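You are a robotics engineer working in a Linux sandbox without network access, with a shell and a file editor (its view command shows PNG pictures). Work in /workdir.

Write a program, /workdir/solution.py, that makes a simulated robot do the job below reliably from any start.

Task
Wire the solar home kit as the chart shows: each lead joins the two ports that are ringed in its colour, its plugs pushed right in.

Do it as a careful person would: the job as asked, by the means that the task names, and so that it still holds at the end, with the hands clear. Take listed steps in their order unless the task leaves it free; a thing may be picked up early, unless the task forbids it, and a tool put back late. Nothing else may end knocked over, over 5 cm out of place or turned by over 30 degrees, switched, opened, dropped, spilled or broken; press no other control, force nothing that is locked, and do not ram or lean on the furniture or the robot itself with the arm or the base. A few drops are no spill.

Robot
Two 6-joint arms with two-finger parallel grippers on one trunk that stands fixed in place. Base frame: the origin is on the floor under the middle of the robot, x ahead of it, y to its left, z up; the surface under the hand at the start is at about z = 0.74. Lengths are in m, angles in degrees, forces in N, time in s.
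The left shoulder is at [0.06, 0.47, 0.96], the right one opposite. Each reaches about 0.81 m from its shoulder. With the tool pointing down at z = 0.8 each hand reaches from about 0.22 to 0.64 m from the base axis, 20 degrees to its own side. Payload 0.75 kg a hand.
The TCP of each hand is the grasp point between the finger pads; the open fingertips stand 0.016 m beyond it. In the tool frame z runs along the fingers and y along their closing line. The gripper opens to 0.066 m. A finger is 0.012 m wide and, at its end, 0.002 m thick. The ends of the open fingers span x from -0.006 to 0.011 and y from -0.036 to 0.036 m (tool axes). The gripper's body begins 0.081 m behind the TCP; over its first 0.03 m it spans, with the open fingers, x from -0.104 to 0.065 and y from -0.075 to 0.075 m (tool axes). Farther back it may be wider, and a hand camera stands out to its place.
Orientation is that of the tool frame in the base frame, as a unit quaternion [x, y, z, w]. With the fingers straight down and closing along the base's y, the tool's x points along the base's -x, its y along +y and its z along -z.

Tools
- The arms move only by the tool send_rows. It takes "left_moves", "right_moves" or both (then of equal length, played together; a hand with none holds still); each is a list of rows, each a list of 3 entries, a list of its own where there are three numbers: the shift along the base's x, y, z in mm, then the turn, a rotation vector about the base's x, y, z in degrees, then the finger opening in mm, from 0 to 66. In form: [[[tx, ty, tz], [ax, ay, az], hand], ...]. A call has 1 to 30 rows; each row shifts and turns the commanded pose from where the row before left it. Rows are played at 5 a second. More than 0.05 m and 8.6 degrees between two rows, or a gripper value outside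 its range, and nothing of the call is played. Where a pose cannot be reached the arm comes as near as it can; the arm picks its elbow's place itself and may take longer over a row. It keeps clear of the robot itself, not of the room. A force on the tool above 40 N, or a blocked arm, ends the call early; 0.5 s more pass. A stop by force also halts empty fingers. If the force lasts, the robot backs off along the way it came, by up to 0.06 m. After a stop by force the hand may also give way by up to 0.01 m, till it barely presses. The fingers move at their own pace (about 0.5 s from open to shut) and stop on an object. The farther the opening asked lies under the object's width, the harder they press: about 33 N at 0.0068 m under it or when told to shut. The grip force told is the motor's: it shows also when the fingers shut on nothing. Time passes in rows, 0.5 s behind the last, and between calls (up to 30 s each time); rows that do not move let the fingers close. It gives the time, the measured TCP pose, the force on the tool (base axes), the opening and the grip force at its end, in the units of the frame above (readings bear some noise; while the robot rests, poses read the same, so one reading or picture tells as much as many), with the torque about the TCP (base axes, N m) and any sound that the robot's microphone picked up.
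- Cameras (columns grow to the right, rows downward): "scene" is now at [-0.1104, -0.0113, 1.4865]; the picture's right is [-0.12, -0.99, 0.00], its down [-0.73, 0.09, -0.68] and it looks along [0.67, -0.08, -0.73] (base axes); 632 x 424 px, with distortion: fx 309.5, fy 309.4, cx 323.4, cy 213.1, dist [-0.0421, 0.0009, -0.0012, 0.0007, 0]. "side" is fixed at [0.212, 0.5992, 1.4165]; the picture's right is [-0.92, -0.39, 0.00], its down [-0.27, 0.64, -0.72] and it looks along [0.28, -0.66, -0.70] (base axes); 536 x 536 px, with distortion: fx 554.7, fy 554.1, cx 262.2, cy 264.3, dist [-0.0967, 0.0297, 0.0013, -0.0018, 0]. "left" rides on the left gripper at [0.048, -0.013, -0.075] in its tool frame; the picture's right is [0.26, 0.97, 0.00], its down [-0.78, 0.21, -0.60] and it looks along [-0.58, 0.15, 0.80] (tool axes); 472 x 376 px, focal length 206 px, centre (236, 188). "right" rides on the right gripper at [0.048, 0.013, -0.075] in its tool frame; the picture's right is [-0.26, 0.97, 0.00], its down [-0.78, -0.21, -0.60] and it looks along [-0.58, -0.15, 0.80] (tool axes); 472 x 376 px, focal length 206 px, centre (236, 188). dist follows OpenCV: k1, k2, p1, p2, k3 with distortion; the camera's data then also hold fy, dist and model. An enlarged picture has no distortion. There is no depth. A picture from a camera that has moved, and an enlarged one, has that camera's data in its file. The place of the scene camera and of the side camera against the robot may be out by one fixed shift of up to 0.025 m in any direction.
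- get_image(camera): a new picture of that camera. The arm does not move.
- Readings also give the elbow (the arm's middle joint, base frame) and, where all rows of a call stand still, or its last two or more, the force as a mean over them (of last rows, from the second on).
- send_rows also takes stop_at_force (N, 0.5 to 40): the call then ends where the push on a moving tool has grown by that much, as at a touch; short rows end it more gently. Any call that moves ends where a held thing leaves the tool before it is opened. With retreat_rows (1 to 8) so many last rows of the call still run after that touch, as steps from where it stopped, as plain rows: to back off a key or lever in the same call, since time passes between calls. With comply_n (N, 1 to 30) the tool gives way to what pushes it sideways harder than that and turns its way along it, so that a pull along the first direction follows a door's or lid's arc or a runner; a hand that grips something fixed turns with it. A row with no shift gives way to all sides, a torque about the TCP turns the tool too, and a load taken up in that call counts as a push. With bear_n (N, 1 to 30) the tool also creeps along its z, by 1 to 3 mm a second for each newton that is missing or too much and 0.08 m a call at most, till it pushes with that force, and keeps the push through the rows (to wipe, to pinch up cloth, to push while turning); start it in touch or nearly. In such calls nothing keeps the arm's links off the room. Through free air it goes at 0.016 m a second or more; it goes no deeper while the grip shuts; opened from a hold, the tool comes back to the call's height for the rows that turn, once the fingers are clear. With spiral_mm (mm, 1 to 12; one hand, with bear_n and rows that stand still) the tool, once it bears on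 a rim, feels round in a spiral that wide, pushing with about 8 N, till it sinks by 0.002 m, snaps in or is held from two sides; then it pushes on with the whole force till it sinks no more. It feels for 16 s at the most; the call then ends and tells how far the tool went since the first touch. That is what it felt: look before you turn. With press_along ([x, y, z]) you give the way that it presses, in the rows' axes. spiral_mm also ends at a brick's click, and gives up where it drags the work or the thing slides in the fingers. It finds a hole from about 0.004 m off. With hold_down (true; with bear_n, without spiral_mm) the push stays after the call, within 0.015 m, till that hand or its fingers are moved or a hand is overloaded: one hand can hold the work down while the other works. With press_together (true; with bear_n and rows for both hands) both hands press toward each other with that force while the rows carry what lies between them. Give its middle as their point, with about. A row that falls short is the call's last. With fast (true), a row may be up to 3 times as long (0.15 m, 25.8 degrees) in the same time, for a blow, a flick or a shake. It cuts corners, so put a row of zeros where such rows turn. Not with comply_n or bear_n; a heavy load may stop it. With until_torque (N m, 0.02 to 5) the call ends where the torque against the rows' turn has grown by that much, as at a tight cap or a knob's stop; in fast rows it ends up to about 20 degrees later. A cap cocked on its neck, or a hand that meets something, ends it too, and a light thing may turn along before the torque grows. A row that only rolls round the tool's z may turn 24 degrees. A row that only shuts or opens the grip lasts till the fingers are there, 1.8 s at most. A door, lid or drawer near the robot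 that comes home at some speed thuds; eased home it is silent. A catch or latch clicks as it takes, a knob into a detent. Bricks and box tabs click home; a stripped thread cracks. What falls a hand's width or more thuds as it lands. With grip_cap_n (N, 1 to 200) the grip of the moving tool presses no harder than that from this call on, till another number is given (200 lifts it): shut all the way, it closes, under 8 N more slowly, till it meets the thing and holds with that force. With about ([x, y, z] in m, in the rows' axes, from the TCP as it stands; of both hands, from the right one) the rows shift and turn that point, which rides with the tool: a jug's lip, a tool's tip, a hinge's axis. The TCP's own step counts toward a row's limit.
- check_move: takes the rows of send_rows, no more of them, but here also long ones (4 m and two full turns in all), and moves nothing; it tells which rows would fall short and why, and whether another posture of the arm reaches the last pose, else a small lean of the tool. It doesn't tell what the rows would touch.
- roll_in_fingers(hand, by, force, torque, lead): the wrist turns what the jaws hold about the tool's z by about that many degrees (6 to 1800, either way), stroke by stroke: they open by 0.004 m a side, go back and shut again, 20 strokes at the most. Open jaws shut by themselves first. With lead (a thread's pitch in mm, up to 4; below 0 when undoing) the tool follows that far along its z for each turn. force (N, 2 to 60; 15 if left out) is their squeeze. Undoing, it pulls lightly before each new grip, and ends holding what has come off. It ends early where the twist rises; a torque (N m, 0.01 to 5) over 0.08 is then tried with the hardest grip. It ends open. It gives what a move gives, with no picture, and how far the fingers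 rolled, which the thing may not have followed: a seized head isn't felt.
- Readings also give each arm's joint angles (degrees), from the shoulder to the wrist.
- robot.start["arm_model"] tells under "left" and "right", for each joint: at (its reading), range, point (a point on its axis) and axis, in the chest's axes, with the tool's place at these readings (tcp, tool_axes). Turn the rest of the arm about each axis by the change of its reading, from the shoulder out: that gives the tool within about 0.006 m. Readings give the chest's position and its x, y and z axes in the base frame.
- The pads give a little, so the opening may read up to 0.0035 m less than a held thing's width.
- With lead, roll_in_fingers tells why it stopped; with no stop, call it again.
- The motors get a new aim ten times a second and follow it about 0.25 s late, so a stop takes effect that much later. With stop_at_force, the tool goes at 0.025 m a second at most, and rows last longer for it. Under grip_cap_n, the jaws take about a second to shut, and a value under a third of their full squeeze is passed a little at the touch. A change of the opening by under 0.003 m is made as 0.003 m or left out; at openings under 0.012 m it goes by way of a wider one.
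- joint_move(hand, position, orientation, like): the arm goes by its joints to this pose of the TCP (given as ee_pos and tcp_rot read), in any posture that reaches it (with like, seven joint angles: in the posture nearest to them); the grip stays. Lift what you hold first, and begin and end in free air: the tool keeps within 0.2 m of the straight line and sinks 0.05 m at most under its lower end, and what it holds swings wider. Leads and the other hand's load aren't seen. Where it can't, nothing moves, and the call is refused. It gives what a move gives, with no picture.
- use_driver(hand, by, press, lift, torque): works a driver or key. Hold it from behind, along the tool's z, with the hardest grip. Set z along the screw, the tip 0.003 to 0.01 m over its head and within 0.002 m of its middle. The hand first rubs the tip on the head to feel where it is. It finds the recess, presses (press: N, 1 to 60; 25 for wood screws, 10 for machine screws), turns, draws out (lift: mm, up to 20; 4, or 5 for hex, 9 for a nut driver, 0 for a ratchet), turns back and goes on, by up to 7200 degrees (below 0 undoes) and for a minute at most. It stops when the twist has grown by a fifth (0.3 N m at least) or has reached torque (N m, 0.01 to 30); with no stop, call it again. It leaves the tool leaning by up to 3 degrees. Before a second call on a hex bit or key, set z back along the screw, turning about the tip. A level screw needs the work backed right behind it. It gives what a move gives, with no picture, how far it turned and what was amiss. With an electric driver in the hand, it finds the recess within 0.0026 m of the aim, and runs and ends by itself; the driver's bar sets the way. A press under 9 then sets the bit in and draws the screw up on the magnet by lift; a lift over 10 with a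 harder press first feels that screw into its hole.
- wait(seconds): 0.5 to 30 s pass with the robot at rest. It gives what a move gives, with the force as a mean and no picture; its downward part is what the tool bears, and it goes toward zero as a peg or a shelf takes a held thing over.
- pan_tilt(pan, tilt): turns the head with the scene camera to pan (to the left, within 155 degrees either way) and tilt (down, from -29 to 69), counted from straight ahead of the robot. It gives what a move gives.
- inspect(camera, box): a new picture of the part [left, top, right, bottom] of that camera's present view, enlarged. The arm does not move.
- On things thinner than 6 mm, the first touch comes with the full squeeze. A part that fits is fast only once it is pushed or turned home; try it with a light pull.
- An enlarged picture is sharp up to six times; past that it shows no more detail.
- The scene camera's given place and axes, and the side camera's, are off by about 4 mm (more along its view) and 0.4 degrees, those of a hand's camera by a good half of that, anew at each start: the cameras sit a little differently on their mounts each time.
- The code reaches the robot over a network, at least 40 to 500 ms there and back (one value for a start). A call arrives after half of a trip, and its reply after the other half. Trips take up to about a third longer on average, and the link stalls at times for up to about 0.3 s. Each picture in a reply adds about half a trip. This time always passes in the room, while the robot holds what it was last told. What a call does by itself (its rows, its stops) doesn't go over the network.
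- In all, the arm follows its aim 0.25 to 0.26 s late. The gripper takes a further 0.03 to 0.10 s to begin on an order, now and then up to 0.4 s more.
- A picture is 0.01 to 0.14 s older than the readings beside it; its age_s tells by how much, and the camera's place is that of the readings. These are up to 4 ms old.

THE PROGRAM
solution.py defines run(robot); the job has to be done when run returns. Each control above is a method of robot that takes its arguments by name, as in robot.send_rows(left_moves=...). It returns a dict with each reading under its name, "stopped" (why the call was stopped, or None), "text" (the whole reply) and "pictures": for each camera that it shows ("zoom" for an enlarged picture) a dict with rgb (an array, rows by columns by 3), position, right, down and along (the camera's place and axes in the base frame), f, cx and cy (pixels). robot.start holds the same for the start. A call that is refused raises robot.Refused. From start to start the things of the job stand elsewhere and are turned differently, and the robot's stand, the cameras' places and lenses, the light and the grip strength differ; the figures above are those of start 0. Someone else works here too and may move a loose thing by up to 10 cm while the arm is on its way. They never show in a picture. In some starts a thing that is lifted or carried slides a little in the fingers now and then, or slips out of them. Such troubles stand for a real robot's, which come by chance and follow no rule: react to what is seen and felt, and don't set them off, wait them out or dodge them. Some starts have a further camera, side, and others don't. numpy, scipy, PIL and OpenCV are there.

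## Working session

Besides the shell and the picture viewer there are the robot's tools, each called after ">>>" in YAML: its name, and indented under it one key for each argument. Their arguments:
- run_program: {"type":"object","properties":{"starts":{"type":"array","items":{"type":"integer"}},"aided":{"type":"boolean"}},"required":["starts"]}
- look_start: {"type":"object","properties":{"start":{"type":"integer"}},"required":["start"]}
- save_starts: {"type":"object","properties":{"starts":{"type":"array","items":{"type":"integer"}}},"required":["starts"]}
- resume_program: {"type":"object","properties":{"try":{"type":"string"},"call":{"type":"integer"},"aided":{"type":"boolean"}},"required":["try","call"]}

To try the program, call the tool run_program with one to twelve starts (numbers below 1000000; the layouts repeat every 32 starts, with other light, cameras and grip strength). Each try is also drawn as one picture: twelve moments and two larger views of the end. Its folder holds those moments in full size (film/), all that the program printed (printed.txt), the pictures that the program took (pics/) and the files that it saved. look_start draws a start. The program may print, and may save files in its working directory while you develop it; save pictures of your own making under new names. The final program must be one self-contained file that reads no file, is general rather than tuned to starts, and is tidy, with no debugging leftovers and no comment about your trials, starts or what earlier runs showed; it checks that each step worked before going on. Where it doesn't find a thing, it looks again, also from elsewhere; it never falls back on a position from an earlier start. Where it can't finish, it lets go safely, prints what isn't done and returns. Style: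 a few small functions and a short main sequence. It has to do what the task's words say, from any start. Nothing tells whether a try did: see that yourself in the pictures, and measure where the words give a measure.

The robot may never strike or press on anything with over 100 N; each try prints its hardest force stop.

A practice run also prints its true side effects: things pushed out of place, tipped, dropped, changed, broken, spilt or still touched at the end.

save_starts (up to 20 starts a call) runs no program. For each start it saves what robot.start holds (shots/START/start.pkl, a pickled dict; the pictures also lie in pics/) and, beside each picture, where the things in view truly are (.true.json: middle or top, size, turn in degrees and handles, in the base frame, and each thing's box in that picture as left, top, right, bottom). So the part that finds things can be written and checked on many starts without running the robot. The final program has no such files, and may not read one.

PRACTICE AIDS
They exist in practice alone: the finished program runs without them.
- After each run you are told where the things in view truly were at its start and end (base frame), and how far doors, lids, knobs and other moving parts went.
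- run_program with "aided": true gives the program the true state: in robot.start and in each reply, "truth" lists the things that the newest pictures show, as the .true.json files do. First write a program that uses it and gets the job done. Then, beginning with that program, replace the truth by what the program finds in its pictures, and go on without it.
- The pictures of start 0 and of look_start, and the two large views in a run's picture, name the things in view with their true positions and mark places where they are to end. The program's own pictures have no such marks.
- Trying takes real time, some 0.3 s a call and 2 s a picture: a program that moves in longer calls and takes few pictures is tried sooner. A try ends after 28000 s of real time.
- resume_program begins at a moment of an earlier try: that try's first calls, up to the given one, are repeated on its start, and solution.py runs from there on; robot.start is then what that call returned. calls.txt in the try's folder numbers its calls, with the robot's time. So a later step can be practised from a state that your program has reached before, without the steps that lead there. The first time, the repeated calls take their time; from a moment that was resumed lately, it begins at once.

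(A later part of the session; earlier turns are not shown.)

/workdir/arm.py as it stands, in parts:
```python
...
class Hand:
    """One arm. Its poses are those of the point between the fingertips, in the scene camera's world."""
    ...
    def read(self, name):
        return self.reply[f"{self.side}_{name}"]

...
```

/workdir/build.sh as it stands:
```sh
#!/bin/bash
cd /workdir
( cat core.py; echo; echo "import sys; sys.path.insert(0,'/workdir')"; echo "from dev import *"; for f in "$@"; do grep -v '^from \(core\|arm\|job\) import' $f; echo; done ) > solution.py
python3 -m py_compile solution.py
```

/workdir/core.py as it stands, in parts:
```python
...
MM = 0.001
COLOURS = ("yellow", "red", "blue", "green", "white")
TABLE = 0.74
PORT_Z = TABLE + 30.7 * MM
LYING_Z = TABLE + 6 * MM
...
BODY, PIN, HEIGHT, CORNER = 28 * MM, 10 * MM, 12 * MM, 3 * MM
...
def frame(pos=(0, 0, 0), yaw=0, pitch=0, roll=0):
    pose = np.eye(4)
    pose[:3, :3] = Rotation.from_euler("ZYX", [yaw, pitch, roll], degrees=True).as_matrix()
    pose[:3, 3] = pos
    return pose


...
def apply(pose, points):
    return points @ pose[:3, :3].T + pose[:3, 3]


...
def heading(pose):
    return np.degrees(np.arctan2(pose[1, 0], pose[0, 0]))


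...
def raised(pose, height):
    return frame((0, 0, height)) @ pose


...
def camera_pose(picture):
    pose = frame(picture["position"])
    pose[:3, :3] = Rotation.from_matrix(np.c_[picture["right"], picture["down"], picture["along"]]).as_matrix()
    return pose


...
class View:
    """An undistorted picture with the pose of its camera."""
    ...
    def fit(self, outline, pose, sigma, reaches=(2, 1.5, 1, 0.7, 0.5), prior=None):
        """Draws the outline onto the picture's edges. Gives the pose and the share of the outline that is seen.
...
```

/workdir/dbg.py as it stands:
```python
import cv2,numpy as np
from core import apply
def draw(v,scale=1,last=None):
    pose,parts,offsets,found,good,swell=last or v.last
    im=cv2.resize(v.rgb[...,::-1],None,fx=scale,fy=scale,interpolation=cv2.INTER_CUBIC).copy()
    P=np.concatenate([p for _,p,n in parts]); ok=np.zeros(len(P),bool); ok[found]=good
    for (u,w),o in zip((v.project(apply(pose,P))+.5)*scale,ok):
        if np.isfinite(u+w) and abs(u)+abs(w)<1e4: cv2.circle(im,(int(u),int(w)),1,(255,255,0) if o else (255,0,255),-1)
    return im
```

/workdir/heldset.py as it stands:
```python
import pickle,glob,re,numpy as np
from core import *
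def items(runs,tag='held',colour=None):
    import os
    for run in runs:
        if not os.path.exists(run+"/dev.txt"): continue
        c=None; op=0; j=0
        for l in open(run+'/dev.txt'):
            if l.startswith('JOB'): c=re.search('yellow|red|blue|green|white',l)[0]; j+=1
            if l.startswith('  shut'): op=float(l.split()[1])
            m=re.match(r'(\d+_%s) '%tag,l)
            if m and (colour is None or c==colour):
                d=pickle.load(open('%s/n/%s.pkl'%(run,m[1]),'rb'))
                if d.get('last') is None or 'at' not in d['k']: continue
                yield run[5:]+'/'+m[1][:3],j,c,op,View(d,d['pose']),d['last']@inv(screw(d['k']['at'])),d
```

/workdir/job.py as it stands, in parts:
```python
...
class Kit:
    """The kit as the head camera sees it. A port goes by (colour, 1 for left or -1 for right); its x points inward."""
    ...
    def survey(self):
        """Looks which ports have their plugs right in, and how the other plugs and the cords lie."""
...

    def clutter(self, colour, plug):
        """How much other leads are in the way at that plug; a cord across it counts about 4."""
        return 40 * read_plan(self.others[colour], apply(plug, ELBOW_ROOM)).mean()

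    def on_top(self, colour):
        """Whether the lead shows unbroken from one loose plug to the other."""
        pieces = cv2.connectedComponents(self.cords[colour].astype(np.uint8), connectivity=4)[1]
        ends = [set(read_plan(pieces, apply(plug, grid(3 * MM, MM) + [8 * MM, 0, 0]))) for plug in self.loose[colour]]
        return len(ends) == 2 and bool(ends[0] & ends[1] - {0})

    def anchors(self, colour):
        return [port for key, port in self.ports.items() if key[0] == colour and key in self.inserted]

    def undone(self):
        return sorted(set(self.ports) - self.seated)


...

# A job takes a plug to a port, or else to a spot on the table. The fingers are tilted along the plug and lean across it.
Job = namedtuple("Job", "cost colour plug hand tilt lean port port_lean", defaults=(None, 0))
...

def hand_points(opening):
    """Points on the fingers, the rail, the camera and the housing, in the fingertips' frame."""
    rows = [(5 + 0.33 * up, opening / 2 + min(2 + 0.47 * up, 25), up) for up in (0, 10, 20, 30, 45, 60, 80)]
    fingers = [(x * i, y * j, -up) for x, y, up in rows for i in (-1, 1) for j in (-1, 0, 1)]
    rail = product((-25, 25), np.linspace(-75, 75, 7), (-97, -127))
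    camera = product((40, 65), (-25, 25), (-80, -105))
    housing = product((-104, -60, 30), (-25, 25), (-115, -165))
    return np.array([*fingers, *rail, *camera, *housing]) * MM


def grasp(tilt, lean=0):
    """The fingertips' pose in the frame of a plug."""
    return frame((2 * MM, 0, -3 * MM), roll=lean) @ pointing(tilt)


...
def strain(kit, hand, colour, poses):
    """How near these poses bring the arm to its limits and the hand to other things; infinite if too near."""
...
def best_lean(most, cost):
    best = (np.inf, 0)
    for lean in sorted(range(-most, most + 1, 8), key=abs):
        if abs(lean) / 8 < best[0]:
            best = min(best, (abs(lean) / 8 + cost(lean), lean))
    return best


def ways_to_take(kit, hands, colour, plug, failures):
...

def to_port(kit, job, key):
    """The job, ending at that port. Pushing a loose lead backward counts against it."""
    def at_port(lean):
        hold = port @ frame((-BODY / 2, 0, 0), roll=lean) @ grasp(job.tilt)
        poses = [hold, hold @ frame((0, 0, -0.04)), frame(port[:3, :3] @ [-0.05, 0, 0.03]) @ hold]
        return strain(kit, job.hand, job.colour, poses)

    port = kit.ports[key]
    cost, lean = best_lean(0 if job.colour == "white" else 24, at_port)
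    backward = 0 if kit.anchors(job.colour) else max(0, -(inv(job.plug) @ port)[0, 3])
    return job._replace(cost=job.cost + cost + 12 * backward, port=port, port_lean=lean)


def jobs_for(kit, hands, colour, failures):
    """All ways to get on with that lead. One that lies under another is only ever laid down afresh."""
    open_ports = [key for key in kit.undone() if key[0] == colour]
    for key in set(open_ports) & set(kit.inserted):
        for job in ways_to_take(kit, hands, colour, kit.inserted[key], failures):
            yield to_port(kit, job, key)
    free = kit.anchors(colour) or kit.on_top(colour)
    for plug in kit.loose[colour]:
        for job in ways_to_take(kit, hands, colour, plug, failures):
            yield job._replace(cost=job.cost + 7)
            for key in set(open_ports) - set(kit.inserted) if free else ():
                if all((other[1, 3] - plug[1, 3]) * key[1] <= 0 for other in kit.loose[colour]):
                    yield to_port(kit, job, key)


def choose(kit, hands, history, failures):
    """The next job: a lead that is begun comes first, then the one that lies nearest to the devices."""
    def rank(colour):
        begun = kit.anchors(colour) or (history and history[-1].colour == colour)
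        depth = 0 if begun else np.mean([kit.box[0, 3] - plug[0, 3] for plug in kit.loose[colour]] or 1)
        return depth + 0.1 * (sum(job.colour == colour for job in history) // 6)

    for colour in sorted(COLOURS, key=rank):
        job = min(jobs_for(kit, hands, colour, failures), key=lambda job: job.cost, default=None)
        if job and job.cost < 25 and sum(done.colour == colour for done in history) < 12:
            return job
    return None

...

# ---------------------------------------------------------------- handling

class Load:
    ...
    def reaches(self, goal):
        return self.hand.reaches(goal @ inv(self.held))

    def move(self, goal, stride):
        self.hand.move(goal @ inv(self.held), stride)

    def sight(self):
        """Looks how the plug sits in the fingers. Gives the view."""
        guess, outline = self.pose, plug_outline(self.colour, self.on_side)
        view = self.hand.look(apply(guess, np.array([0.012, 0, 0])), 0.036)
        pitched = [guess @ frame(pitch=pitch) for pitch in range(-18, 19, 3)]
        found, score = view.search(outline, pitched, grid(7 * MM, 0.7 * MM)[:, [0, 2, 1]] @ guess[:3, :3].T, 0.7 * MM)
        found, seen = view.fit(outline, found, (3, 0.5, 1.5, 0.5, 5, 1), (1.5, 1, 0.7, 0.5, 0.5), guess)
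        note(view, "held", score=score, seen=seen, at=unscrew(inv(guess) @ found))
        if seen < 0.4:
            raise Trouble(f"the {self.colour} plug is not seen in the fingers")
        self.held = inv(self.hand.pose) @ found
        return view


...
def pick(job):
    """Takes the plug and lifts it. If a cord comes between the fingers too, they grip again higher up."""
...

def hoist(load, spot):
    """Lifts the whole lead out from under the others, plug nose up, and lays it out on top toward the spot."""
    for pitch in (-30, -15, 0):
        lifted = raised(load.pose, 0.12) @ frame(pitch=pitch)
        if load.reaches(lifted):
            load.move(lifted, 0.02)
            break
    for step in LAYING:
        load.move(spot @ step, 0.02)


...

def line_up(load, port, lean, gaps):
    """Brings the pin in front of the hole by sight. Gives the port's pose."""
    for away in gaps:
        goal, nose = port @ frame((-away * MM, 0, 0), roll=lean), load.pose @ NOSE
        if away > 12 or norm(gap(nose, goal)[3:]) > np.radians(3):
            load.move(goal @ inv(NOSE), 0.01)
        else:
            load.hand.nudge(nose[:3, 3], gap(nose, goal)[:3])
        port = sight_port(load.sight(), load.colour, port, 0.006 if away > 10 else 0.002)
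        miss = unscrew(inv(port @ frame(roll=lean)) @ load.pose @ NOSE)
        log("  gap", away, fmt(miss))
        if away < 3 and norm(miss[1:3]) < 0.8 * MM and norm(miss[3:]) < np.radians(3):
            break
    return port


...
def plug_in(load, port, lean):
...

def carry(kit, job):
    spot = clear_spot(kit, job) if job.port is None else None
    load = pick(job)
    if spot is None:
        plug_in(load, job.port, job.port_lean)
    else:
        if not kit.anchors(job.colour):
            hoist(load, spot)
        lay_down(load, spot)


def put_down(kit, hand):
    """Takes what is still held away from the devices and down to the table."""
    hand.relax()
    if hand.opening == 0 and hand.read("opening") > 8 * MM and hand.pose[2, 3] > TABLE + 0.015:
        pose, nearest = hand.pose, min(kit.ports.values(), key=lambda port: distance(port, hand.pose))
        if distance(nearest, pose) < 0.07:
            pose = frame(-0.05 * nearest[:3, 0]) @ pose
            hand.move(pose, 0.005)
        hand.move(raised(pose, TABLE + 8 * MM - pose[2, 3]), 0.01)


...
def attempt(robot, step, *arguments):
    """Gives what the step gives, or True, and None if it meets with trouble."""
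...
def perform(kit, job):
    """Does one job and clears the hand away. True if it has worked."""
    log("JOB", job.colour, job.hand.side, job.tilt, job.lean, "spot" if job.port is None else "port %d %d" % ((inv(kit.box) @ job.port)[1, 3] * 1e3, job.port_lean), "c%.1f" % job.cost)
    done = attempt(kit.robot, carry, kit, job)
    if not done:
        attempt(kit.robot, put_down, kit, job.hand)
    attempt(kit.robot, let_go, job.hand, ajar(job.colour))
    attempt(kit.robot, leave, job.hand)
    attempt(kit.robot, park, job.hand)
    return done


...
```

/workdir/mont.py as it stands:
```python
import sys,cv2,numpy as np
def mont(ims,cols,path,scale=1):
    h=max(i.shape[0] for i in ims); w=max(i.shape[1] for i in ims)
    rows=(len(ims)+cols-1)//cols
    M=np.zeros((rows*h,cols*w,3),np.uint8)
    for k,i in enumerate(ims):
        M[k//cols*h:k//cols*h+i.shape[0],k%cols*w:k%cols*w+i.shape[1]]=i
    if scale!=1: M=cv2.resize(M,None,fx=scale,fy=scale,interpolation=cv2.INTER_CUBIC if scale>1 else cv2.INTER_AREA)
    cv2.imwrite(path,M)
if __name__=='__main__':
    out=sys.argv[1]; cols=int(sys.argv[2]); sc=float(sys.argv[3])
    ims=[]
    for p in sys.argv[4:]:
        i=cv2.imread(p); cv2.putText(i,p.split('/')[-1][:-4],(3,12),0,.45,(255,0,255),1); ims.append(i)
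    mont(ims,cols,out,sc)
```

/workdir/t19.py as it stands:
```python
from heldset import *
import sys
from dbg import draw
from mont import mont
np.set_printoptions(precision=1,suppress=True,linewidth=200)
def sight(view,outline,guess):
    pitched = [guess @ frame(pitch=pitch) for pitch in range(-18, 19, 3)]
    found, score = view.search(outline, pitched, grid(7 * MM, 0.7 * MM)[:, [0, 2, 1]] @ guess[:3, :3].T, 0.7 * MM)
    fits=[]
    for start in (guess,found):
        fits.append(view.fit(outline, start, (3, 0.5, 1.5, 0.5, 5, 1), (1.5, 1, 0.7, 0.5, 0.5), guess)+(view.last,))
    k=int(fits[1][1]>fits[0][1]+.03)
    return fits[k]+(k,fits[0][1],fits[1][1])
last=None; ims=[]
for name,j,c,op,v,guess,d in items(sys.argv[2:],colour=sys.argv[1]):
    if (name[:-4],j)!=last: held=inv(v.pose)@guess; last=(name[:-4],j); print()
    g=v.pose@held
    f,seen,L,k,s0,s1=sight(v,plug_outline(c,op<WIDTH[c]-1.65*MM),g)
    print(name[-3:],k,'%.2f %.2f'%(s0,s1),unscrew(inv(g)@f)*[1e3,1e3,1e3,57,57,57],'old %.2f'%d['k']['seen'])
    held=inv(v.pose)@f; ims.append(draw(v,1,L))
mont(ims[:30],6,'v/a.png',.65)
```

View /workdir/v/a.png

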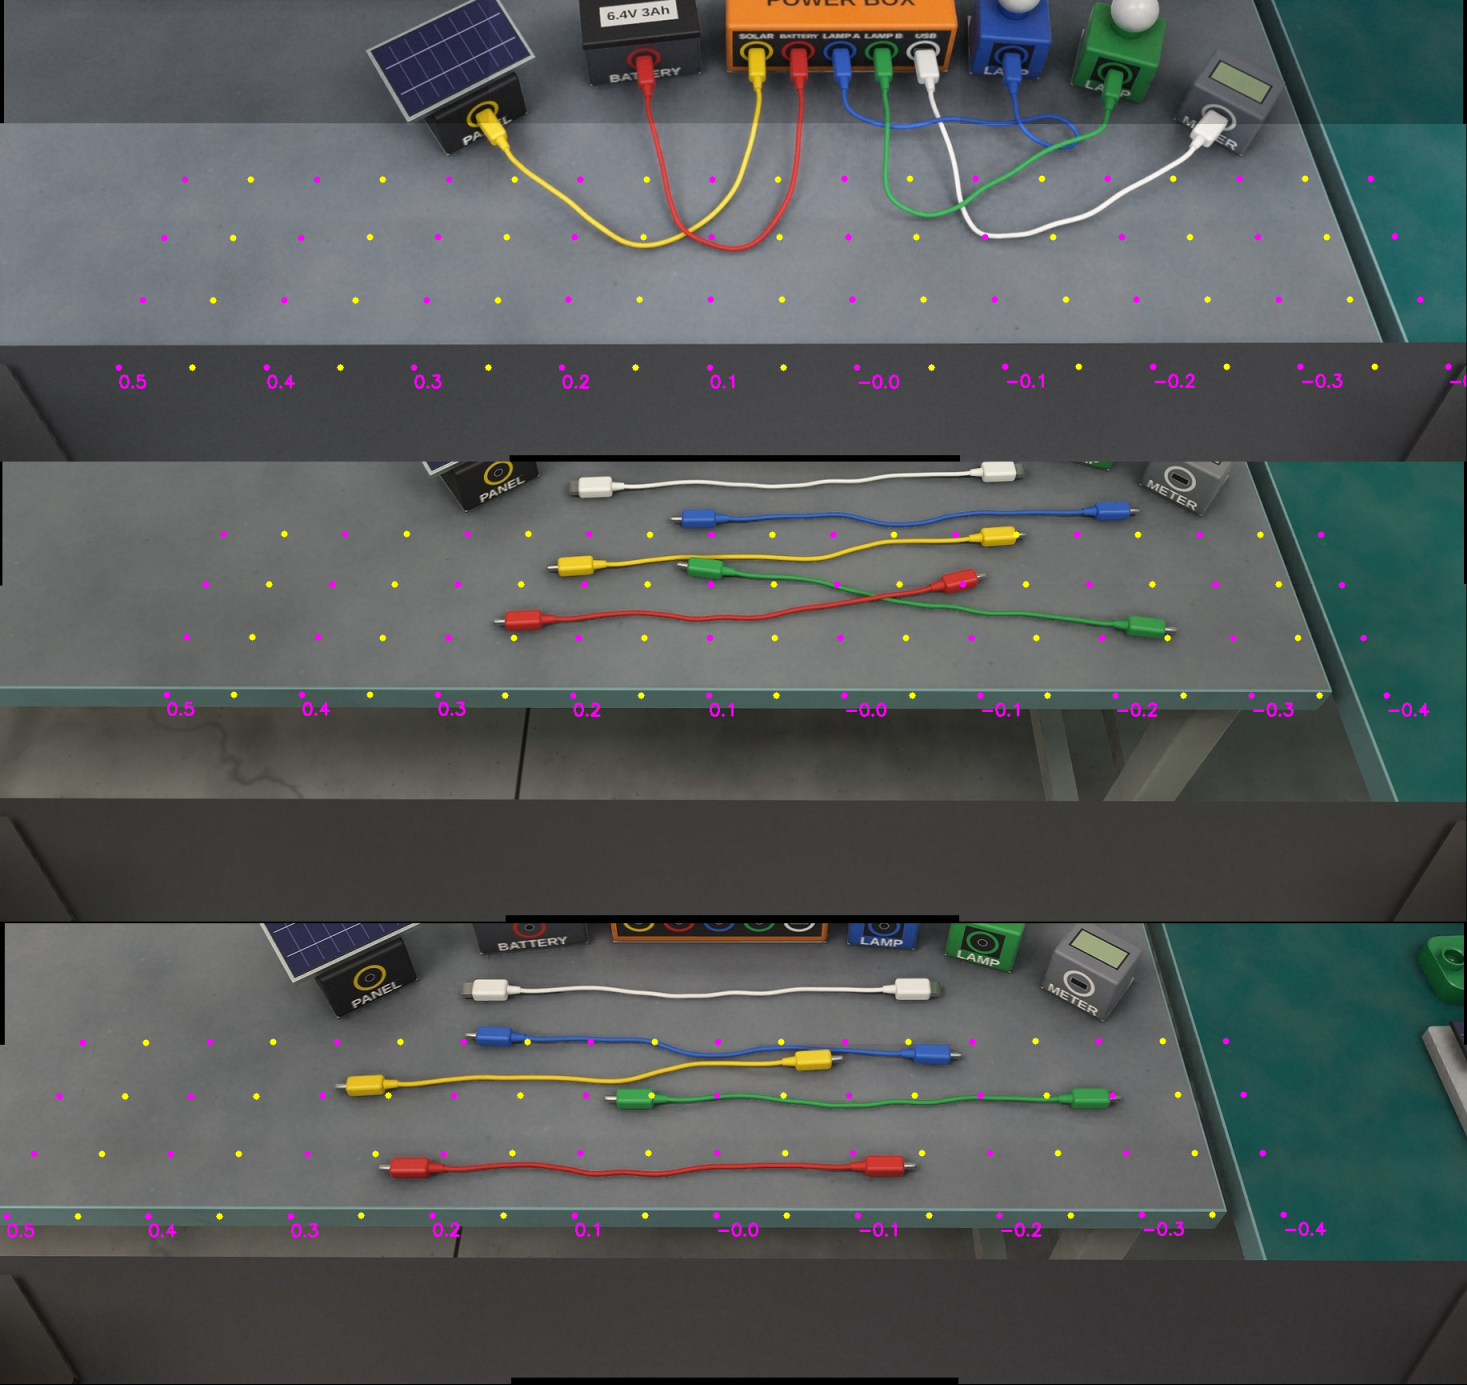

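```bash
cd /workdir
python3 - <<'E'
s=open('job.py').read()
a=s.index("# A job takes a plug"); b=s.index("def hand_points")
s=s[:a]+'''# A job takes a plug along a way of poses to a port, or else to a spot on the table.
# The fingers are tilted along the plug and lean across it.
Job = namedtuple("Job", "cost colour plug hand tilt lean port port_lean hoisted way", defaults=(None, 0, False, ()))
# The poses of a held plug that let the hanging one down on the origin and lay the cord out along x.
LAYING = [frame((x, 0, z), pitch=pitch)
          for x, z, pitch in ((0.03, 0.39, -40), (0.05, 0.34, -40), (0.17, 0.28, -30), (0.25, 0.17, -15))]


'''+s[b:]
a=s.index("def to_port"); b=s.index("# ---------------------------------------------------------------- handling")
s=s[:a]+'''def to_port(kit, job, key):
    """The job, ending at that port."""
    def at_port(lean):
        hold = port @ frame((-BODY / 2, 0, 0), roll=lean) @ grasp(job.tilt)
        poses = [hold, hold @ frame((0, 0, -0.04)), frame(port[:3, :3] @ [-0.05, 0, 0.03]) @ hold]
        return strain(kit, job.hand, job.colour, poses)

    port = kit.ports[key]
    cost, lean = best_lean(0 if job.colour == "white" else 24, at_port)
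    return job._replace(cost=job.cost + cost, port=port, port_lean=lean)


def first_end(kit, job, key):
    """The jobs that begin a lead at that port: hoisting it clear or, if no plugged cord lies on it, dragging it."""
    def backward(point):
        return 12 * max(0, -apply(inv(job.plug), point)[0])

    job, other = to_port(kit, job, key), kit.ports[key[0], -key[1]]
    beside = job.port[:3, 3] + [-0.17, 0.28 * job.hand.outward, 0]
    yield job._replace(cost=job.cost + 2 + backward(beside) + 15 * abs(beside[1] - other[1, 3]), hoisted=True)
    if not kit.inserted or kit.on_top(job.colour):
        if all((plug[1, 3] - job.plug[1, 3]) * key[1] <= 0 for plug in kit.loose[job.colour]):
            yield job._replace(cost=job.cost + backward(job.port[:3, 3]))


def jobs_for(kit, hands, colour, failures):
    """All ways to get on with that lead."""
    open_ports = [key for key in kit.undone() if key[0] == colour]
    for key in set(open_ports) & set(kit.inserted):
        for job in ways_to_take(kit, hands, colour, kit.inserted[key], failures):
            yield to_port(kit, job, key)
    for plug in kit.loose[colour]:
        for job in ways_to_take(kit, hands, colour, plug, failures):
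            yield job._replace(cost=job.cost + (7 if kit.anchors(colour) else 12))
            for key in set(open_ports) - set(kit.inserted):
                yield from [to_port(kit, job, key)] if kit.anchors(colour) else first_end(kit, job, key)


def facing(start, end):
    """The level pose at start that points toward end."""
    return frame(start, np.degrees(np.arctan2(*(end - start)[1::-1])))


def laying_ways(kit, job):
    """Ways to lay a hoisted lead out toward its port, with their costs."""
    for place in kit.places(0.185, 0.31):
        reach = norm((job.port[:3, 3] - place)[:2])
        if 0.28 < reach < 0.36 and (place[1] - job.port[1, 3]) * job.hand.outward > 0:
            foot = facing(place, job.port[:3, 3])
            clutter = np.mean([kit.clutter(job.colour, foot @ frame((x, 0, 0), 180)) for x in (0, 0.03)])
            yield clutter / 2 + 30 * (0.36 - reach) + 10 * abs(kit.box[0, 3] - place[0] - 0.165), [foot @ step for step in LAYING]


def parking_ways(kit, job):
    """Ways to lay the plug down between the arms, clear of other leads, its cord trailing, with their costs."""
    ends = [apply(port, np.array([-0.05, 0, 0])) for port in kit.anchors(job.colour)]
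    ends += [plug[:3, 3] for plug in kit.loose[job.colour] if plug is not job.plug] + [job.plug[:3, 3]]
    for place in kit.places(0.195, 0.2):
        if 0.12 < norm(place - ends[0]) < 0.25 and norm(place - job.plug[:3, 3]) > 0.05:
            spot = frame(place, heading(facing(ends[0], place)))
            yield kit.clutter(job.colour, spot) + 10 * abs(place[1]), [raised(spot, 0.05), raised(spot, 3 * MM)]


def with_way(kit, job):
    """The job with the best way that its hand can go, or None."""
    if job.port is not None and not job.hoisted:
        return job
    for _, way in sorted((laying_ways if job.hoisted else parking_ways)(kit, job), key=lambda way: way[0])[:150]:
        if strain(kit, job.hand, job.colour, [pose @ grasp(job.tilt) for pose in way]) < 3:
            log("  way", (inv(kit.box) @ way[0])[:2, 3] * 1e3, round(heading(way[0])), _)
            return job._replace(way=way)
    return None


def choose(kit, hands, history, failures):
    """The next job: a lead that is begun comes first, then the one that lies nearest to the devices."""
    def rank(colour):
        begun = kit.anchors(colour) or (history and history[-1].colour == colour)
        depth = 0 if begun else np.mean([kit.box[0, 3] - plug[0, 3] for plug in kit.loose[colour]] or 1)
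        return depth + 0.1 * (sum(job.colour == colour for job in history) // 6)

    for colour in sorted(COLOURS, key=rank):
        jobs = jobs_for(kit, hands, colour, failures) if sum(job.colour == colour for job in history) < 12 else ()
        for job in sorted((job for job in jobs if job.cost < 30), key=lambda job: job.cost):
            if job := with_way(kit, job):
                return job
    return None


'''+s[b:]
s=s.replace('''    def clutter(self, colour, plug):''','''    def places(self, depth, width):
        """Places on the table in front of the devices, up to that far from the power box's face and its middle."""
        spots = product(np.arange(-depth, -0.1, 0.01), np.arange(-width, width + MM, 0.01), [LYING_Z - PORT_Z])
        return apply(self.box, np.array(list(spots)))

    def clutter(self, colour, plug):''')
a=s.index("def hoist("); b=s.index("def line_up")
s=s[:a]+'''def hoist(load):
    """Lifts the plug high, nose up, so that its lead comes out from under the others."""
    for pitch in (-30, -15, 0):
        lifted = raised(load.pose, 0.12) @ frame(pitch=pitch)
        if load.reaches(lifted):
            load.move(lifted, 0.02)
            return


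'''+s[b:]
a=s.index("def carry("); b=s.index("def put_down")
s=s[:a]+'''def carry(job):
    load = pick(job)
    if job.hoisted:
        hoist(load)
    for pose in job.way:
        load.move(pose, 0.018)
    if job.port is not None:
        plug_in(load, job.port, job.port_lean)


'''+s[b:]
s=s.replace("attempt(kit.robot, carry, kit, job)","attempt(kit.robot, carry, job)")
s=s.replace('job.port_lean), "c%.1f" % job.cost)','job.port_lean), "H" * job.hoisted, "c%.1f" % job.cost)')
s=s.replace('''        found, seen = view.fit(outline, found, (3, 0.5, 1.5, 0.5, 5, 1), (1.5, 1, 0.7, 0.5, 0.5), guess)
''','''        kept, slid = [view.fit(outline, start, (3, 0.5, 1.5, 0.5, 5, 1), (1.5, 1, 0.7, 0.5, 0.5), guess)
                      for start in (guess, found)]
        found, seen = slid if slid[1] > kept[1] + 0.03 else kept
''')
open('job.py','w').write(s)
E
cat > t17.py <<'E'
# offline planning check on mosaics
import pickle,types,time,sys,builtins
import job,arm
from job import *
job.log=arm.log=print; job.note=lambda *a,**k:None
np.set_printoptions(precision=0,suppress=True)
M=pickle.load(open('mosaics.pkl','rb'))
for s in map(int,sys.argv[1:]):
    job.photograph=lambda r:View(M[s]['pic'],camera_pose(M[s]['pic']))
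    robot=types.SimpleNamespace(start=pickle.load(open(f'shots/{s}/start.pkl','rb')),pan_tilt=lambda **k:0)
    hands=[Hand(robot,x) for x in('left','right')]; kit=Kit(robot,0); t=time.time(); kit.survey(); print('survey %.1f'%(time.time()-t),[c[0] for c in COLOURS if kit.on_top(c)])
    for c in COLOURS:
        t=time.time(); J=sorted([j for j in jobs_for(kit,hands,c,[]) if j.cost<30],key=lambda j:j.cost); out=[]
        job.log=lambda *a:out.append(' '.join(str(np.round(x,1)) if not isinstance(x,str) else x for x in a))
        for kind in ((0,0),(0,1),(1,0)):
            n=0
            for j in J:
                if (j.port is None,j.hoisted)!=kind: continue
                n+=1
                if with_way(kit,j):
                    out.append('%s#%d %s y%d t%d l%d/%d c%.1f |'%('spot' if kind[0] else '%s%d'%('H' if kind[1] else 'P',(inv(kit.box)@j.port)[1,3]*1e3),n,j.hand.side[0],j.plug[1,3]*1e3,j.tilt,j.lean,j.port_lean,j.cost)); break
        job.log=print
        print(s,c,*out,'%.1f'%(time.time()-t))
E
python3 t17.py 3 14 13 21 24 0
```

```text
box [548. -83. 771.]
in
loose y:412,124,94,c0.2 y:442,-215,-85,c0.1 r:360,160,93,c0.2 r:397,-178,-74,c0.1 b:469,-313,-88,c0.0 b:460,27,91,c0.1 g:354,-315,-97,c0.0 g:410,21,80,c6.2 w:512,-225,-87,c0.0 w:494,115,93,c0.0
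survey 3.6 ['y', 'r', 'b', 'w']
3 yellow P274#1 l y124 t20 l0/0 c1.3 |   way [-167.  286.] -53 1.8 H66#1 l y124 t20 l0/-24 c8.9 |   way [-125.    0.] -87 0.8 spot#1 r y-215 t20 l0/0 c12.5 | 1.6
3 red P155#1 l y160 t30 l0/0 c2.5 |   way [-142. -263.] 64 0.1 H33#2 r y-178 t30 l0/0 c9.6 |   way [-195.   40.] -92 0.4 spot#1 r y-178 t20 l0/0 c12.5 | 1.6
3 blue P-134#1 r y-313 t20 l8/0 c3.2 |   way [-160. -284.] 60 0.2 H0#1 r y-313 t20 l8/0 c6.3 |   way [-135.  -60.] -106 1.4 spot#1 r y-313 t20 l8/0 c13.4 | 0.8
3 green P-212#1 r y-315 t20 l0/0 c1.6 |   way [-168. -285.] 56 1.0 H-33#1 r y-315 t20 l0/0 c4.6 |   way [-145.  -20.] -93 1.0 spot#1 r y-315 t20 l0/0 c12.4 | 1.0
3 white P-282#1 r y-225 t30 l16/0 c3.2 |   way [-167. -286.] 53 1.8 H-66#1 r y-225 t30 l16/0 c6.2 |   way [-145.  -30.] -112 1.5 spot#2 r y-225 t20 l16/0 c14.7 | 2.1
box [444. -83. 771.]
in
loose y:332,-209,-84,c0.2 y:299,130,95,c0.2 r:230,143,93,c0.2 r:258,-197,-79,c4.8 b:357,48,90,c0.2 b:361,-293,-89,c0.0 g:328,-365,-72,c0.0 g:226,-39,95,c5.0 w:372,121,90,c0.0 w:374,-220,-89,c4.6
survey 3.2 ['y', 'r', 'b', 'w']
14 yellow P274#1 l y130 t20 l0/0 c1.7 |   way [-167.  286.] -53 1.8 H65#2 l y130 t20 l0/0 c5.6 |   way [-165.   80.] -99 0.0 spot#1 r y-209 t20 l0/0 c12.6 | 1.1
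14 red P154#1 l y143 t20 l8/0 c3.3 |   way [-131.  283.] -62 1.6 H32#1 l y143 t30 l8/-8 c8.4 |   way [-165.   80.] 84 0.0 spot#1 l y143 t20 l8/0 c13.6 | 0.8
14 blue P-135#1 r y-293 t30 l0/0 c2.2 |   way [-160. -284.] 61 0.2 H0#1 r y-293 t30 l0/0 c5.5 |   way [-105.   30.] 95 0.5 spot#1 r y48 t20 l0/0 c12.6 | 0.8
14 green P-213#1 r y-365 t20 l0/0 c1.6 |   way [-168. -285.] 56 1.0 H-32#1 r y-365 t20 l0/0 c4.6 |   way [-175.  160.] 70 0.8 spot#1 r y-365 t20 l0/0 c12.4 | 0.7
14 white P-283#1 r y-220 t30 l0/0 c6.4 |   way [-167. -286.] 53 1.8 H-65#1 r y-220 t30 l0/0 c9.4 |   way [-105.   80.] 99 0.0 spot#2 l y121 t10 l0/0 c13.4 | 2.1
box [543. 122. 771.]
in
loose y:450,340,90,c0.1 y:443,6,-112,c1.1 r:379,332,81,c0.0 r:384,-5,-99,c0.2 b:418,234,109,c1.8 b:465,-100,-87,c0.1 g:392,238,82,c2.5 g:343,-97,-91,c0.0 w:488,-34,-90,c0.0 w:486,307,90,c0.0
survey 3.6 ['y', 'g', 'w']
13 yellow P275#1 l y340 t20 l0/0 c1.1 |   way [-167.  286.] -53 1.8 H65#1 l y340 t20 l0/0 c4.2 |   way [-135.    0.] 108 1.2 spot#1 l y340 t20 l0/0 c12.5 | 0.7
13 red P155#1 l y332 t20 l0/0 c1.5 |   way [-168.  285.] -56 1.0 H33#1 l y332 t20 l0/0 c5.4 |   way [-125.  -10.] 74 1.1 spot#1 l y332 t20 l0/0 c12.4 | 0.8
13 blue P0#1 l y234 t20 l0/0 c4.6 |   way [-124.  172.] -68 0.3 H-134#1 l y234 t30 l0/-16 c9.5 |   way [-125.  -30.] 104 0.9 spot#1 l y234 t20 l0/0 c14.2 | 1.2
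13 green P-212#1 r y-97 t20 l0/0 c1.2 |   way [-142.  263.] -64 0.1 H-33#3 l y238 t20 l0/0 c12.4 |   way [-195. -120.] -101 0.0 spot#2 l y-97 t30 l0/0 c12.7 | 2.5
13 white P-66#1 l y307 t30 l0/0 c4.7 |   way [-133.  233.] -66 0.3 H-66#1 l y307 t30 l0/0 c11.1 |   way [-135.   20.] 115 1.4 spot#1 l y307 t30 l0/0 c13.1 | 0.8
box [560. -78. 771.]
in
loose y:437,121,90,c0.2 y:436,-220,-90,c0.2 r:380,63,90,c0.2 r:384,-277,-88,c0.7 b:477,47,92,c1.5 b:490,-293,-87,c0.0 g:412,25,89,c0.3 g:413,-315,-88,c0.1 w:507,-204,-86,c0.0 w:486,136,93,c0.0
survey 4.2 ['y', 'r', 'b', 'g', 'w']
21 yellow P274#1 l y121 t20 l-8/0 c2.2 |   way [-167.  286.] -53 1.8 H66#1 l y121 t20 l-8/-24 c10.3 |   way [-125.  -20.] -91 1.0 spot#1 r y-220 t20 l0/0 c12.6 | 1.9
21 red P155#1 l y63 t20 l-8/-8 c4.0 |   way [-124. -272.] 68 0.3 H32#1 r y-277 t30 l0/8 c10.9 |   way [-185.   50.] 92 0.3 spot#1 r y63 t30 l0/0 c12.8 | 1.5
21 blue P-134#1 r y-293 t20 l8/0 c3.0 |   way [-160. -284.] 60 0.2 H0#1 r y-293 t30 l8/0 c6.7 |   way [-105.  -80.] -96 1.6 spot#1 r y-293 t20 l8/0 c13.4 | 0.9
21 green P-212#1 r y-315 t20 l0/0 c1.4 |   way [-168. -285.] 56 1.0 H-33#1 r y-315 t20 l0/0 c4.6 |   way [-155.  -20.] -93 1.0 spot#1 r y-315 t20 l0/0 c12.5 | 0.8
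21 white P-282#1 r y-204 t20 l0/0 c1.8 |   way [-167. -286.] 53 1.8 H-66#1 r y-204 t20 l0/0 c4.8 |   way [-165.    0.] -113 4.5 spot#1 r y-204 t20 l0/0 c13.1 | 0.9
box [454. -81. 771.]
in
loose y:315,129,93,c0.1 y:369,-206,-74,c1.9 r:353,184,102,c0.2 r:423,-133,-112,c0.4 b:365,31,95,c0.1 b:386,-307,-88,c0.1 g:301,47,97,c0.2 g:344,-289,-83,c0.0 w:406,122,101,c0.0 w:401,-210,-75,c3.0
survey 3.6 ['y', 'r', 'b', 'g']
24 yellow P274#1 l y129 t20 l0/0 c1.1 |   way [-167.  286.] -53 1.8 H66#2 l y129 t20 l0/-8 c5.2 |   way [-125.  110.] 100 0.3 spot#1 l y129 t20 l0/0 c12.5 | 1.2
24 red P155#1 l y184 t30 l0/0 c3.8 |   way [-131.  283.] -62 1.6 H33#1 l y184 t30 l0/-8 c8.4 |   way [-195.  120.] 134 0.4 spot#1 l y184 t30 l0/0 c13.7 | 0.6
24 blue P0#1 r y31 t20 l0/0 c2.7 |   way [-160. -284.] 61 0.2 H0#1 r y-307 t20 l8/0 c6.4 |   way [-105.   20.] 99 0.7 spot#1 r y31 t20 l0/0 c12.5 | 0.7
24 green P-212#1 r y-289 t20 l0/0 c1.1 |   way [-168. -285.] 56 1.0 H-33#1 r y-289 t20 l0/0 c4.6 |   way [-165.   10.] -96 0.7 spot#1 r y-289 t20 l0/0 c12.4 | 0.8
24 white P-282#1 r y-210 t20 l0/0 c4.0 |   way [-167. -286.] 53 1.8 H-66#1 r y-210 t20 l0/0 c7.0 |   way [-185.   80.] -138 0.0 spot#1 r y-210 t20 l0/0 c15.4 | 0.4
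box [496.  13. 771.]
in
loose y:352,279,93,c0.2 y:374,-60,-87,c5.4 r:282,-107,-89,c0.1 r:281,233,89,c0.2 b:380,-152,-92,c0.0 b:397,188,86,c0.0 g:340,75,88,c0.7 g:339,-266,-89,c0.0 w:443,197,90,c0.0 w:444,-143,-90,c0.0
survey 3.3 ['y', 'r', 'b', 'g', 'w']
0 yellow P274#1 l y279 t20 l0/0 c1.2 |   way [-167.  286.] -53 1.8 H66#1 l y279 t20 l0/0 c4.3 |   way [-125.   70.] 91 0.8 spot#1 l y279 t20 l0/0 c12.6 | 0.9
0 red P154#1 l y233 t20 l0/0 c2.0 |   way [-122.  283.] -64 1.9 H33#1 l y233 t20 l0/0 c5.6 |   way [-195.  -20.] -85 0.1 spot#1 r y-107 t20 l0/0 c12.5 | 0.9
0 blue P-135#1 r y-152 t20 l0/0 c1.5 |   way [-123. -282.] 66 0.9 H0#1 r y-152 t30 l0/8 c6.6 |   way [-145.  -70.] -101 4.5 spot#1 r y-152 t20 l0/0 c12.4 | 1.5
0 green P-213#1 r y-266 t20 l0/0 c1.9 |   way [-168. -285.] 56 1.0 H-33#1 r y-266 t30 l0/0 c4.7 |   way [-185.  -60.] -103 0.5 spot#1 r y-266 t20 l0/0 c12.4 | 0.9
0 white P-283#1 r y-143 t20 l8/0 c2.1 |   way [-130. -284.] 59 3.2 H-66#1 r y-143 t20 l8/0 c5.0 |   way [-125.   80.] 107 3.1 spot#1 l y197 t20 l-8/0 c13.4 | 0.9
```

```bash
cd /workdir && ./build.sh arm.py job.py
```

```text
(no output)
```

>>> run_program:
  starts: [3,13]

```text
start 3: the program ran to its end; ended at 869 s after 654 calls; force stops 0; side effects: none; picture: runs/021_start3/film.png
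truly, at the start (base frame, m): yellow test lead middle [0.432, -0.045, 0.743]; yellow plug middle [0.416, 0.125, 0.746], turned 5.0 degrees; yellow plug middle [0.447, -0.215, 0.746], turned -175.0 degrees; red test lead middle [0.376, -0.01, 0.743]; red plug middle [0.364, 0.16, 0.746], turned 4.0 degrees; red plug middle [0.402, -0.178, 0.746], turned -164.0 degrees; blue test lead middle [0.47, -0.143, 0.743]; blue plug middle [0.465, 0.028, 0.746], turned 2.0 degrees; blue plug middle [0.474, -0.314, 0.746], turned -178.0 degrees; green test lead middle [0.387, -0.147, 0.743]; green plug middle [0.414, 0.022, 0.746], turned -9.0 degrees; green plug middle [0.36, -0.316, 0.746], turned 172.0 degrees; white test lead middle [0.508, -0.055, 0.743]; white plug middle [0.498, 0.115, 0.746], turned 3.0 degrees; white plug middle [0.517, -0.225, 0.746], turned -177.0 degrees; wiring chart middle [0.735, -0.181, 0.904], turned -88.0 degrees
truly, at the end (base frame, m): yellow test lead middle [0.44, 0.061, 0.755]; yellow plug middle [0.538, -0.016, 0.772], turned -90.0 degrees; yellow plug middle [0.48, 0.184, 0.772], turned -55.0 degrees; red test lead middle [0.423, -0.03, 0.751]; red plug middle [0.531, 0.071, 0.772], turned -82.0 degrees; red plug middle [0.402, -0.189, 0.749], turned -175.0 degrees; blue test lead middle [0.453, -0.15, 0.754]; blue plug middle [0.533, -0.216, 0.772], turned -96.0 degrees; blue plug middle [0.538, -0.082, 0.772], turned -90.0 degrees; green test lead middle [0.446, -0.185, 0.761]; green plug middle [0.515, -0.29, 0.772], turned -1.0 degrees; green plug middle [0.538, -0.116, 0.772], turned -90.0 degrees; white test lead middle [0.432, -0.23, 0.764]; white plug middle [0.537, -0.149, 0.772], turned -90.0 degrees; white plug middle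 [0.475, -0.357, 0.772], turned -128.0 degrees; lantern cell middle [0.351, -0.681, 0.756], turned -90.0 degrees
truly, parts that move: white flat box right front ear turns from 90 (shut) to 0 (open) degrees: -0 at the start, -0 to -0 on the way, -0 at the end
the fingers have not closed on the white plug alone
the fingers have not closed on the white plug alone
the fingers have not closed on the white plug alone
the fingers have not closed on the white plug alone
the fingers have not closed on the white plug alone
the fingers have not closed on the red plug alone
Not done: the right red port has no plug right in.

start 13: the program ran to its end; ended at 635 s after 529 calls; force stops 0; side effects: none; picture: runs/021_start13/film.png
truly, at the start (base frame, m): yellow test lead middle [0.473, 0.168, 0.743]; yellow plug middle [0.462, 0.337, 0.746], turned 0.0 degrees; yellow plug middle [0.453, 0.003, 0.746], turned 157.0 degrees; red test lead middle [0.392, 0.16, 0.743]; red plug middle [0.39, 0.329, 0.746], turned -8.0 degrees; red plug middle [0.393, -0.008, 0.746], turned 170.0 degrees; blue test lead middle [0.467, 0.066, 0.743]; blue plug middle [0.429, 0.231, 0.746], turned 19.0 degrees; blue plug middle [0.474, -0.104, 0.746], turned -178.0 degrees; green test lead middle [0.373, 0.069, 0.744]; green plug middle [0.403, 0.236, 0.746], turned -7.0 degrees; green plug middle [0.352, -0.1, 0.746], turned 178.0 degrees; white test lead middle [0.498, 0.133, 0.743]; white plug middle [0.497, 0.303, 0.746], turned 0.0 degrees; white plug middle [0.497, -0.038, 0.746], turned -180.0 degrees; wiring chart middle [0.742, 0.059, 0.904], turned -88.0 degrees
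truly, at the end (base frame, m): yellow test lead middle [0.449, 0.254, 0.753]; yellow plug middle [0.538, 0.184, 0.772], turned -90.0 degrees; yellow plug middle [0.48, 0.384, 0.771], turned -159.0 degrees; red test lead middle [0.459, 0.221, 0.757]; red plug middle [0.538, 0.151, 0.772], turned -90.0 degrees; red plug middle [0.53, 0.271, 0.772], turned -82.0 degrees; blue test lead middle [0.449, 0.06, 0.755]; blue plug middle [0.538, 0.118, 0.771], turned -90.0 degrees; blue plug middle [0.533, -0.016, 0.772], turned -96.0 degrees; green test lead middle [0.443, 0.01, 0.762]; green plug middle [0.538, 0.085, 0.771], turned -90.0 degrees; green plug middle [0.515, -0.091, 0.772], turned -109.0 degrees; white test lead middle [0.487, 0.036, 0.75]; white plug middle [0.537, 0.052, 0.772], turned -90.0 degrees; white plug middle [0.506, -0.061, 0.746], turned 147.0 degrees; dimmer board middle [0.365, -0.556, 0.777], turned -90.0 degrees
Not done: the right white port has no plug right in.
```

```bash
cd /workdir; python3 summ.py runs/021*
```

```text
== runs/021_start13
errors [ -0.5  -0.1   0.2   1.7  -1.3  -0.  -14.7   3.8  -0.4] 1.3635622991844816
errors [-1.1 -0.2  0.6  3.   2.   3.1 -3.9  1.5 -0.2] 1.0007615334393094
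white left 30 0 port -66 0  c5.5 | plug [0.95, 0.95, 0.96] dn 2 op 0.0149 | piv 0.2 held 0.77 port 0.39 gaps 6 0.1,-0.2 | push ['18:9.6!']
yellow left 20 0 port 65 0 H c4.2 | plug [0.95, 1.0, 0.96] dn 2 op 0.0118 | piv -0.9 held 0.75 port 0.45 gaps 5 0.5,-0.2 | push ['12:9.8!']
yellow left 20 0 port 275 0  c1.3 | plug [0.98, 1.0, 0.98] dn 2 op 0.0108 | piv -0.4 held 0.85 port 0.39 gaps 7 -0.6,0.5 | push ['24:8.4!']
blue right 10 8 spot  c14.5 | plug [1.0, 1.0, 1.0] dn 2 op 0.012 | piv 0.8 held 0.89 port 0 gaps 0  | push []
blue left 30 8 port -134 -24 H c15.3 | plug [0.98, 1.0, 0.98] dn 2 op 0.012 | piv 5.7 held 0.54 port 0.34 gaps 9 -0.5,-0.1 | push ['24:8.1', '12:11.4!'] STOP stopped in row 2 (left hand): the arm was blocked; the commanded pose is now the meas
blue left 20 0 port 0 0  c6.1 | plug [1.0, 0.95, 0.95] dn 2 op 0.012 | piv 0.4 held 0.83 port 0.4 gaps 9 -0.1,0.5 | push ['24:5.2', '12:8.5!'] STOP stopped in row 2 (left hand): the arm was blocked; the commanded pose is now the meas
red left 20 0 port 33 0 H c5.6 | plug [0.98, 1.0, 1.0] dn 2 op 0.012 | piv -0.6 held 0.85 port 0.46 gaps 5 0.,0.2 | push ['12:9.9!']
red left 20 0 port 154 0  c1.3 | plug [1.0, 1.0, 1.0] dn 2 op 0.0118 | piv -0.1 held 0.88 port 0.46 gaps 5 0.7,0.2 | push ['15:8.4!']
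green right 20 0 port -212 0  c1.3 | plug [1.0, 1.0, 1.0] dn 1 op 0.0118 | piv -0.1 held 0.61 port 0.44 gaps 6 -0.2,0.2 | push ['15:10.1!']
green left 20 0 port -33 0  c1.5 | plug [0.99, 0.99, 0.96] dn 2 op 0.012 | piv 0.5 held 0.69 port 0.44 gaps 6 0.,0. | push ['15:8.9!']
== runs/021_start3
errors [ -1.2   0.3  -0.2   3.   -2.2  -0.6 -15.    1.5  -0.1] 1.455813868208332
errors [ -0.9   0.4  -0.5   2.2  -2.2   0.4 -15.8  -2.9  -0.8] 1.362343017503917
white right 30 16 port -282 0  c3.2 | plug [0.92, 0.93, 0.92] dn 6 op 0.0157 | piv 0 held 0 port 0 gaps 0  | push [] TROUBLE carry the fingers have not closed on the white plug alone
white right 20 16 port -282 0  c5.1 | plug [0.94, 0.92, 0.94] dn 6 op 0.0159 | piv 0 held 0 port 0 gaps 0  | push [] TROUBLE carry the fingers have not closed on the white plug alone
white right 20 16 port -282 0  c9.1 | plug [0.97, 0.93, 0.93] dn 6 op 0.0159 | piv 0 held 0 port 0 gaps 0  | push [] TROUBLE carry the fingers have not closed on the white plug alone
white right 10 16 port -282 0  c11.1 | plug [0.99, 0.97, 0.99] dn 6 op 0.0159 | piv 0 held 0 port 0 gaps 0  | push [] TROUBLE carry the fingers have not closed on the white plug alone
white right 30 16 port -282 0  c13.4 | plug [0.92, 0.92, 0.91] dn 6 op 0.0162 | piv 0 held 0 port 0 gaps 0  | push [] TROUBLE carry the fingers have not closed on the white plug alone
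white right 20 8 port -282 0  c16.1 | plug [1.0, 1.0, 0.98] dn 2 op 0.0154 | piv -0.1 held 0.83 port 0.51 gaps 6 0.4,0.3 | push ['15:9.4!']
blue right 30 8 port 0 0 H c6.7 | plug [1.0, 1.0, 1.0] dn 2 op 0.0119 | piv -1.8 held 0.74 port 0.39 gaps 5 0.2,0.3 | push ['21:9.4!']
blue right 20 0 port -135 0  c1.1 | plug [1.0, 1.0, 1.0] dn 2 op 0.0119 | piv 0.2 held 0.72 port 0.45 gaps 5 0.2,0.3 | push ['18:10.!']
white right 30 -8 port -66 0  c4.2 | plug [0.92, 1.0, 1.0] dn 2 op 0.0151 | piv 3.5 held 0.74 port 0.41 gaps 6 -0.3,-0.7 | push ['18:7.4!']
yellow left 20 0 port 66 -24 H c10.5 | plug [1.0, 1.0, 1.0] dn 1 op 0.0119 | piv -2.2 held 0.83 port 0.42 gaps 6 0.7,0.3 | push ['15:8.7!']
yellow left 20 0 port 274 0  c1.3 | plug [0.99, 1.0, 1.0] dn 1 op 0.0119 | piv -1.7 held 0.88 port 0.45 gaps 5 -0.7,0.4 | push ['18:9.7!']
green right 20 0 port -33 0 H c4.7 | plug [1.0, 1.0, 1.0] dn 2 op 0.0119 | piv -0.4 held 0.85 port 0.38 gaps 7 0.3,0.4 | push ['15:9.6!']
green right 20 0 port -212 0  c1.1 | plug [1.0, 1.0, 1.0] dn 2 op 0.0108 | piv -0.1 held 0.85 port 0.4 gaps 5 -0.6,-0.2 | push ['12:8.1!']
red left 30 0 port 155 0  c2.9 | plug [1.0, 1.0, 1.0] dn 2 op 0.0119 | piv -3.0 held 0.89 port 0.35 gaps 6 0.4,0.5 | push ['18:7.6!']
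red right 30 0 port 33 8  c10.4 | plug [0.66, 0.67, 0.68] dn 2 op 0.0016 | piv 0 held 0 port 0 gaps 0  | push [] TROUBLE carry the fingers have not closed on the red plug alone
```

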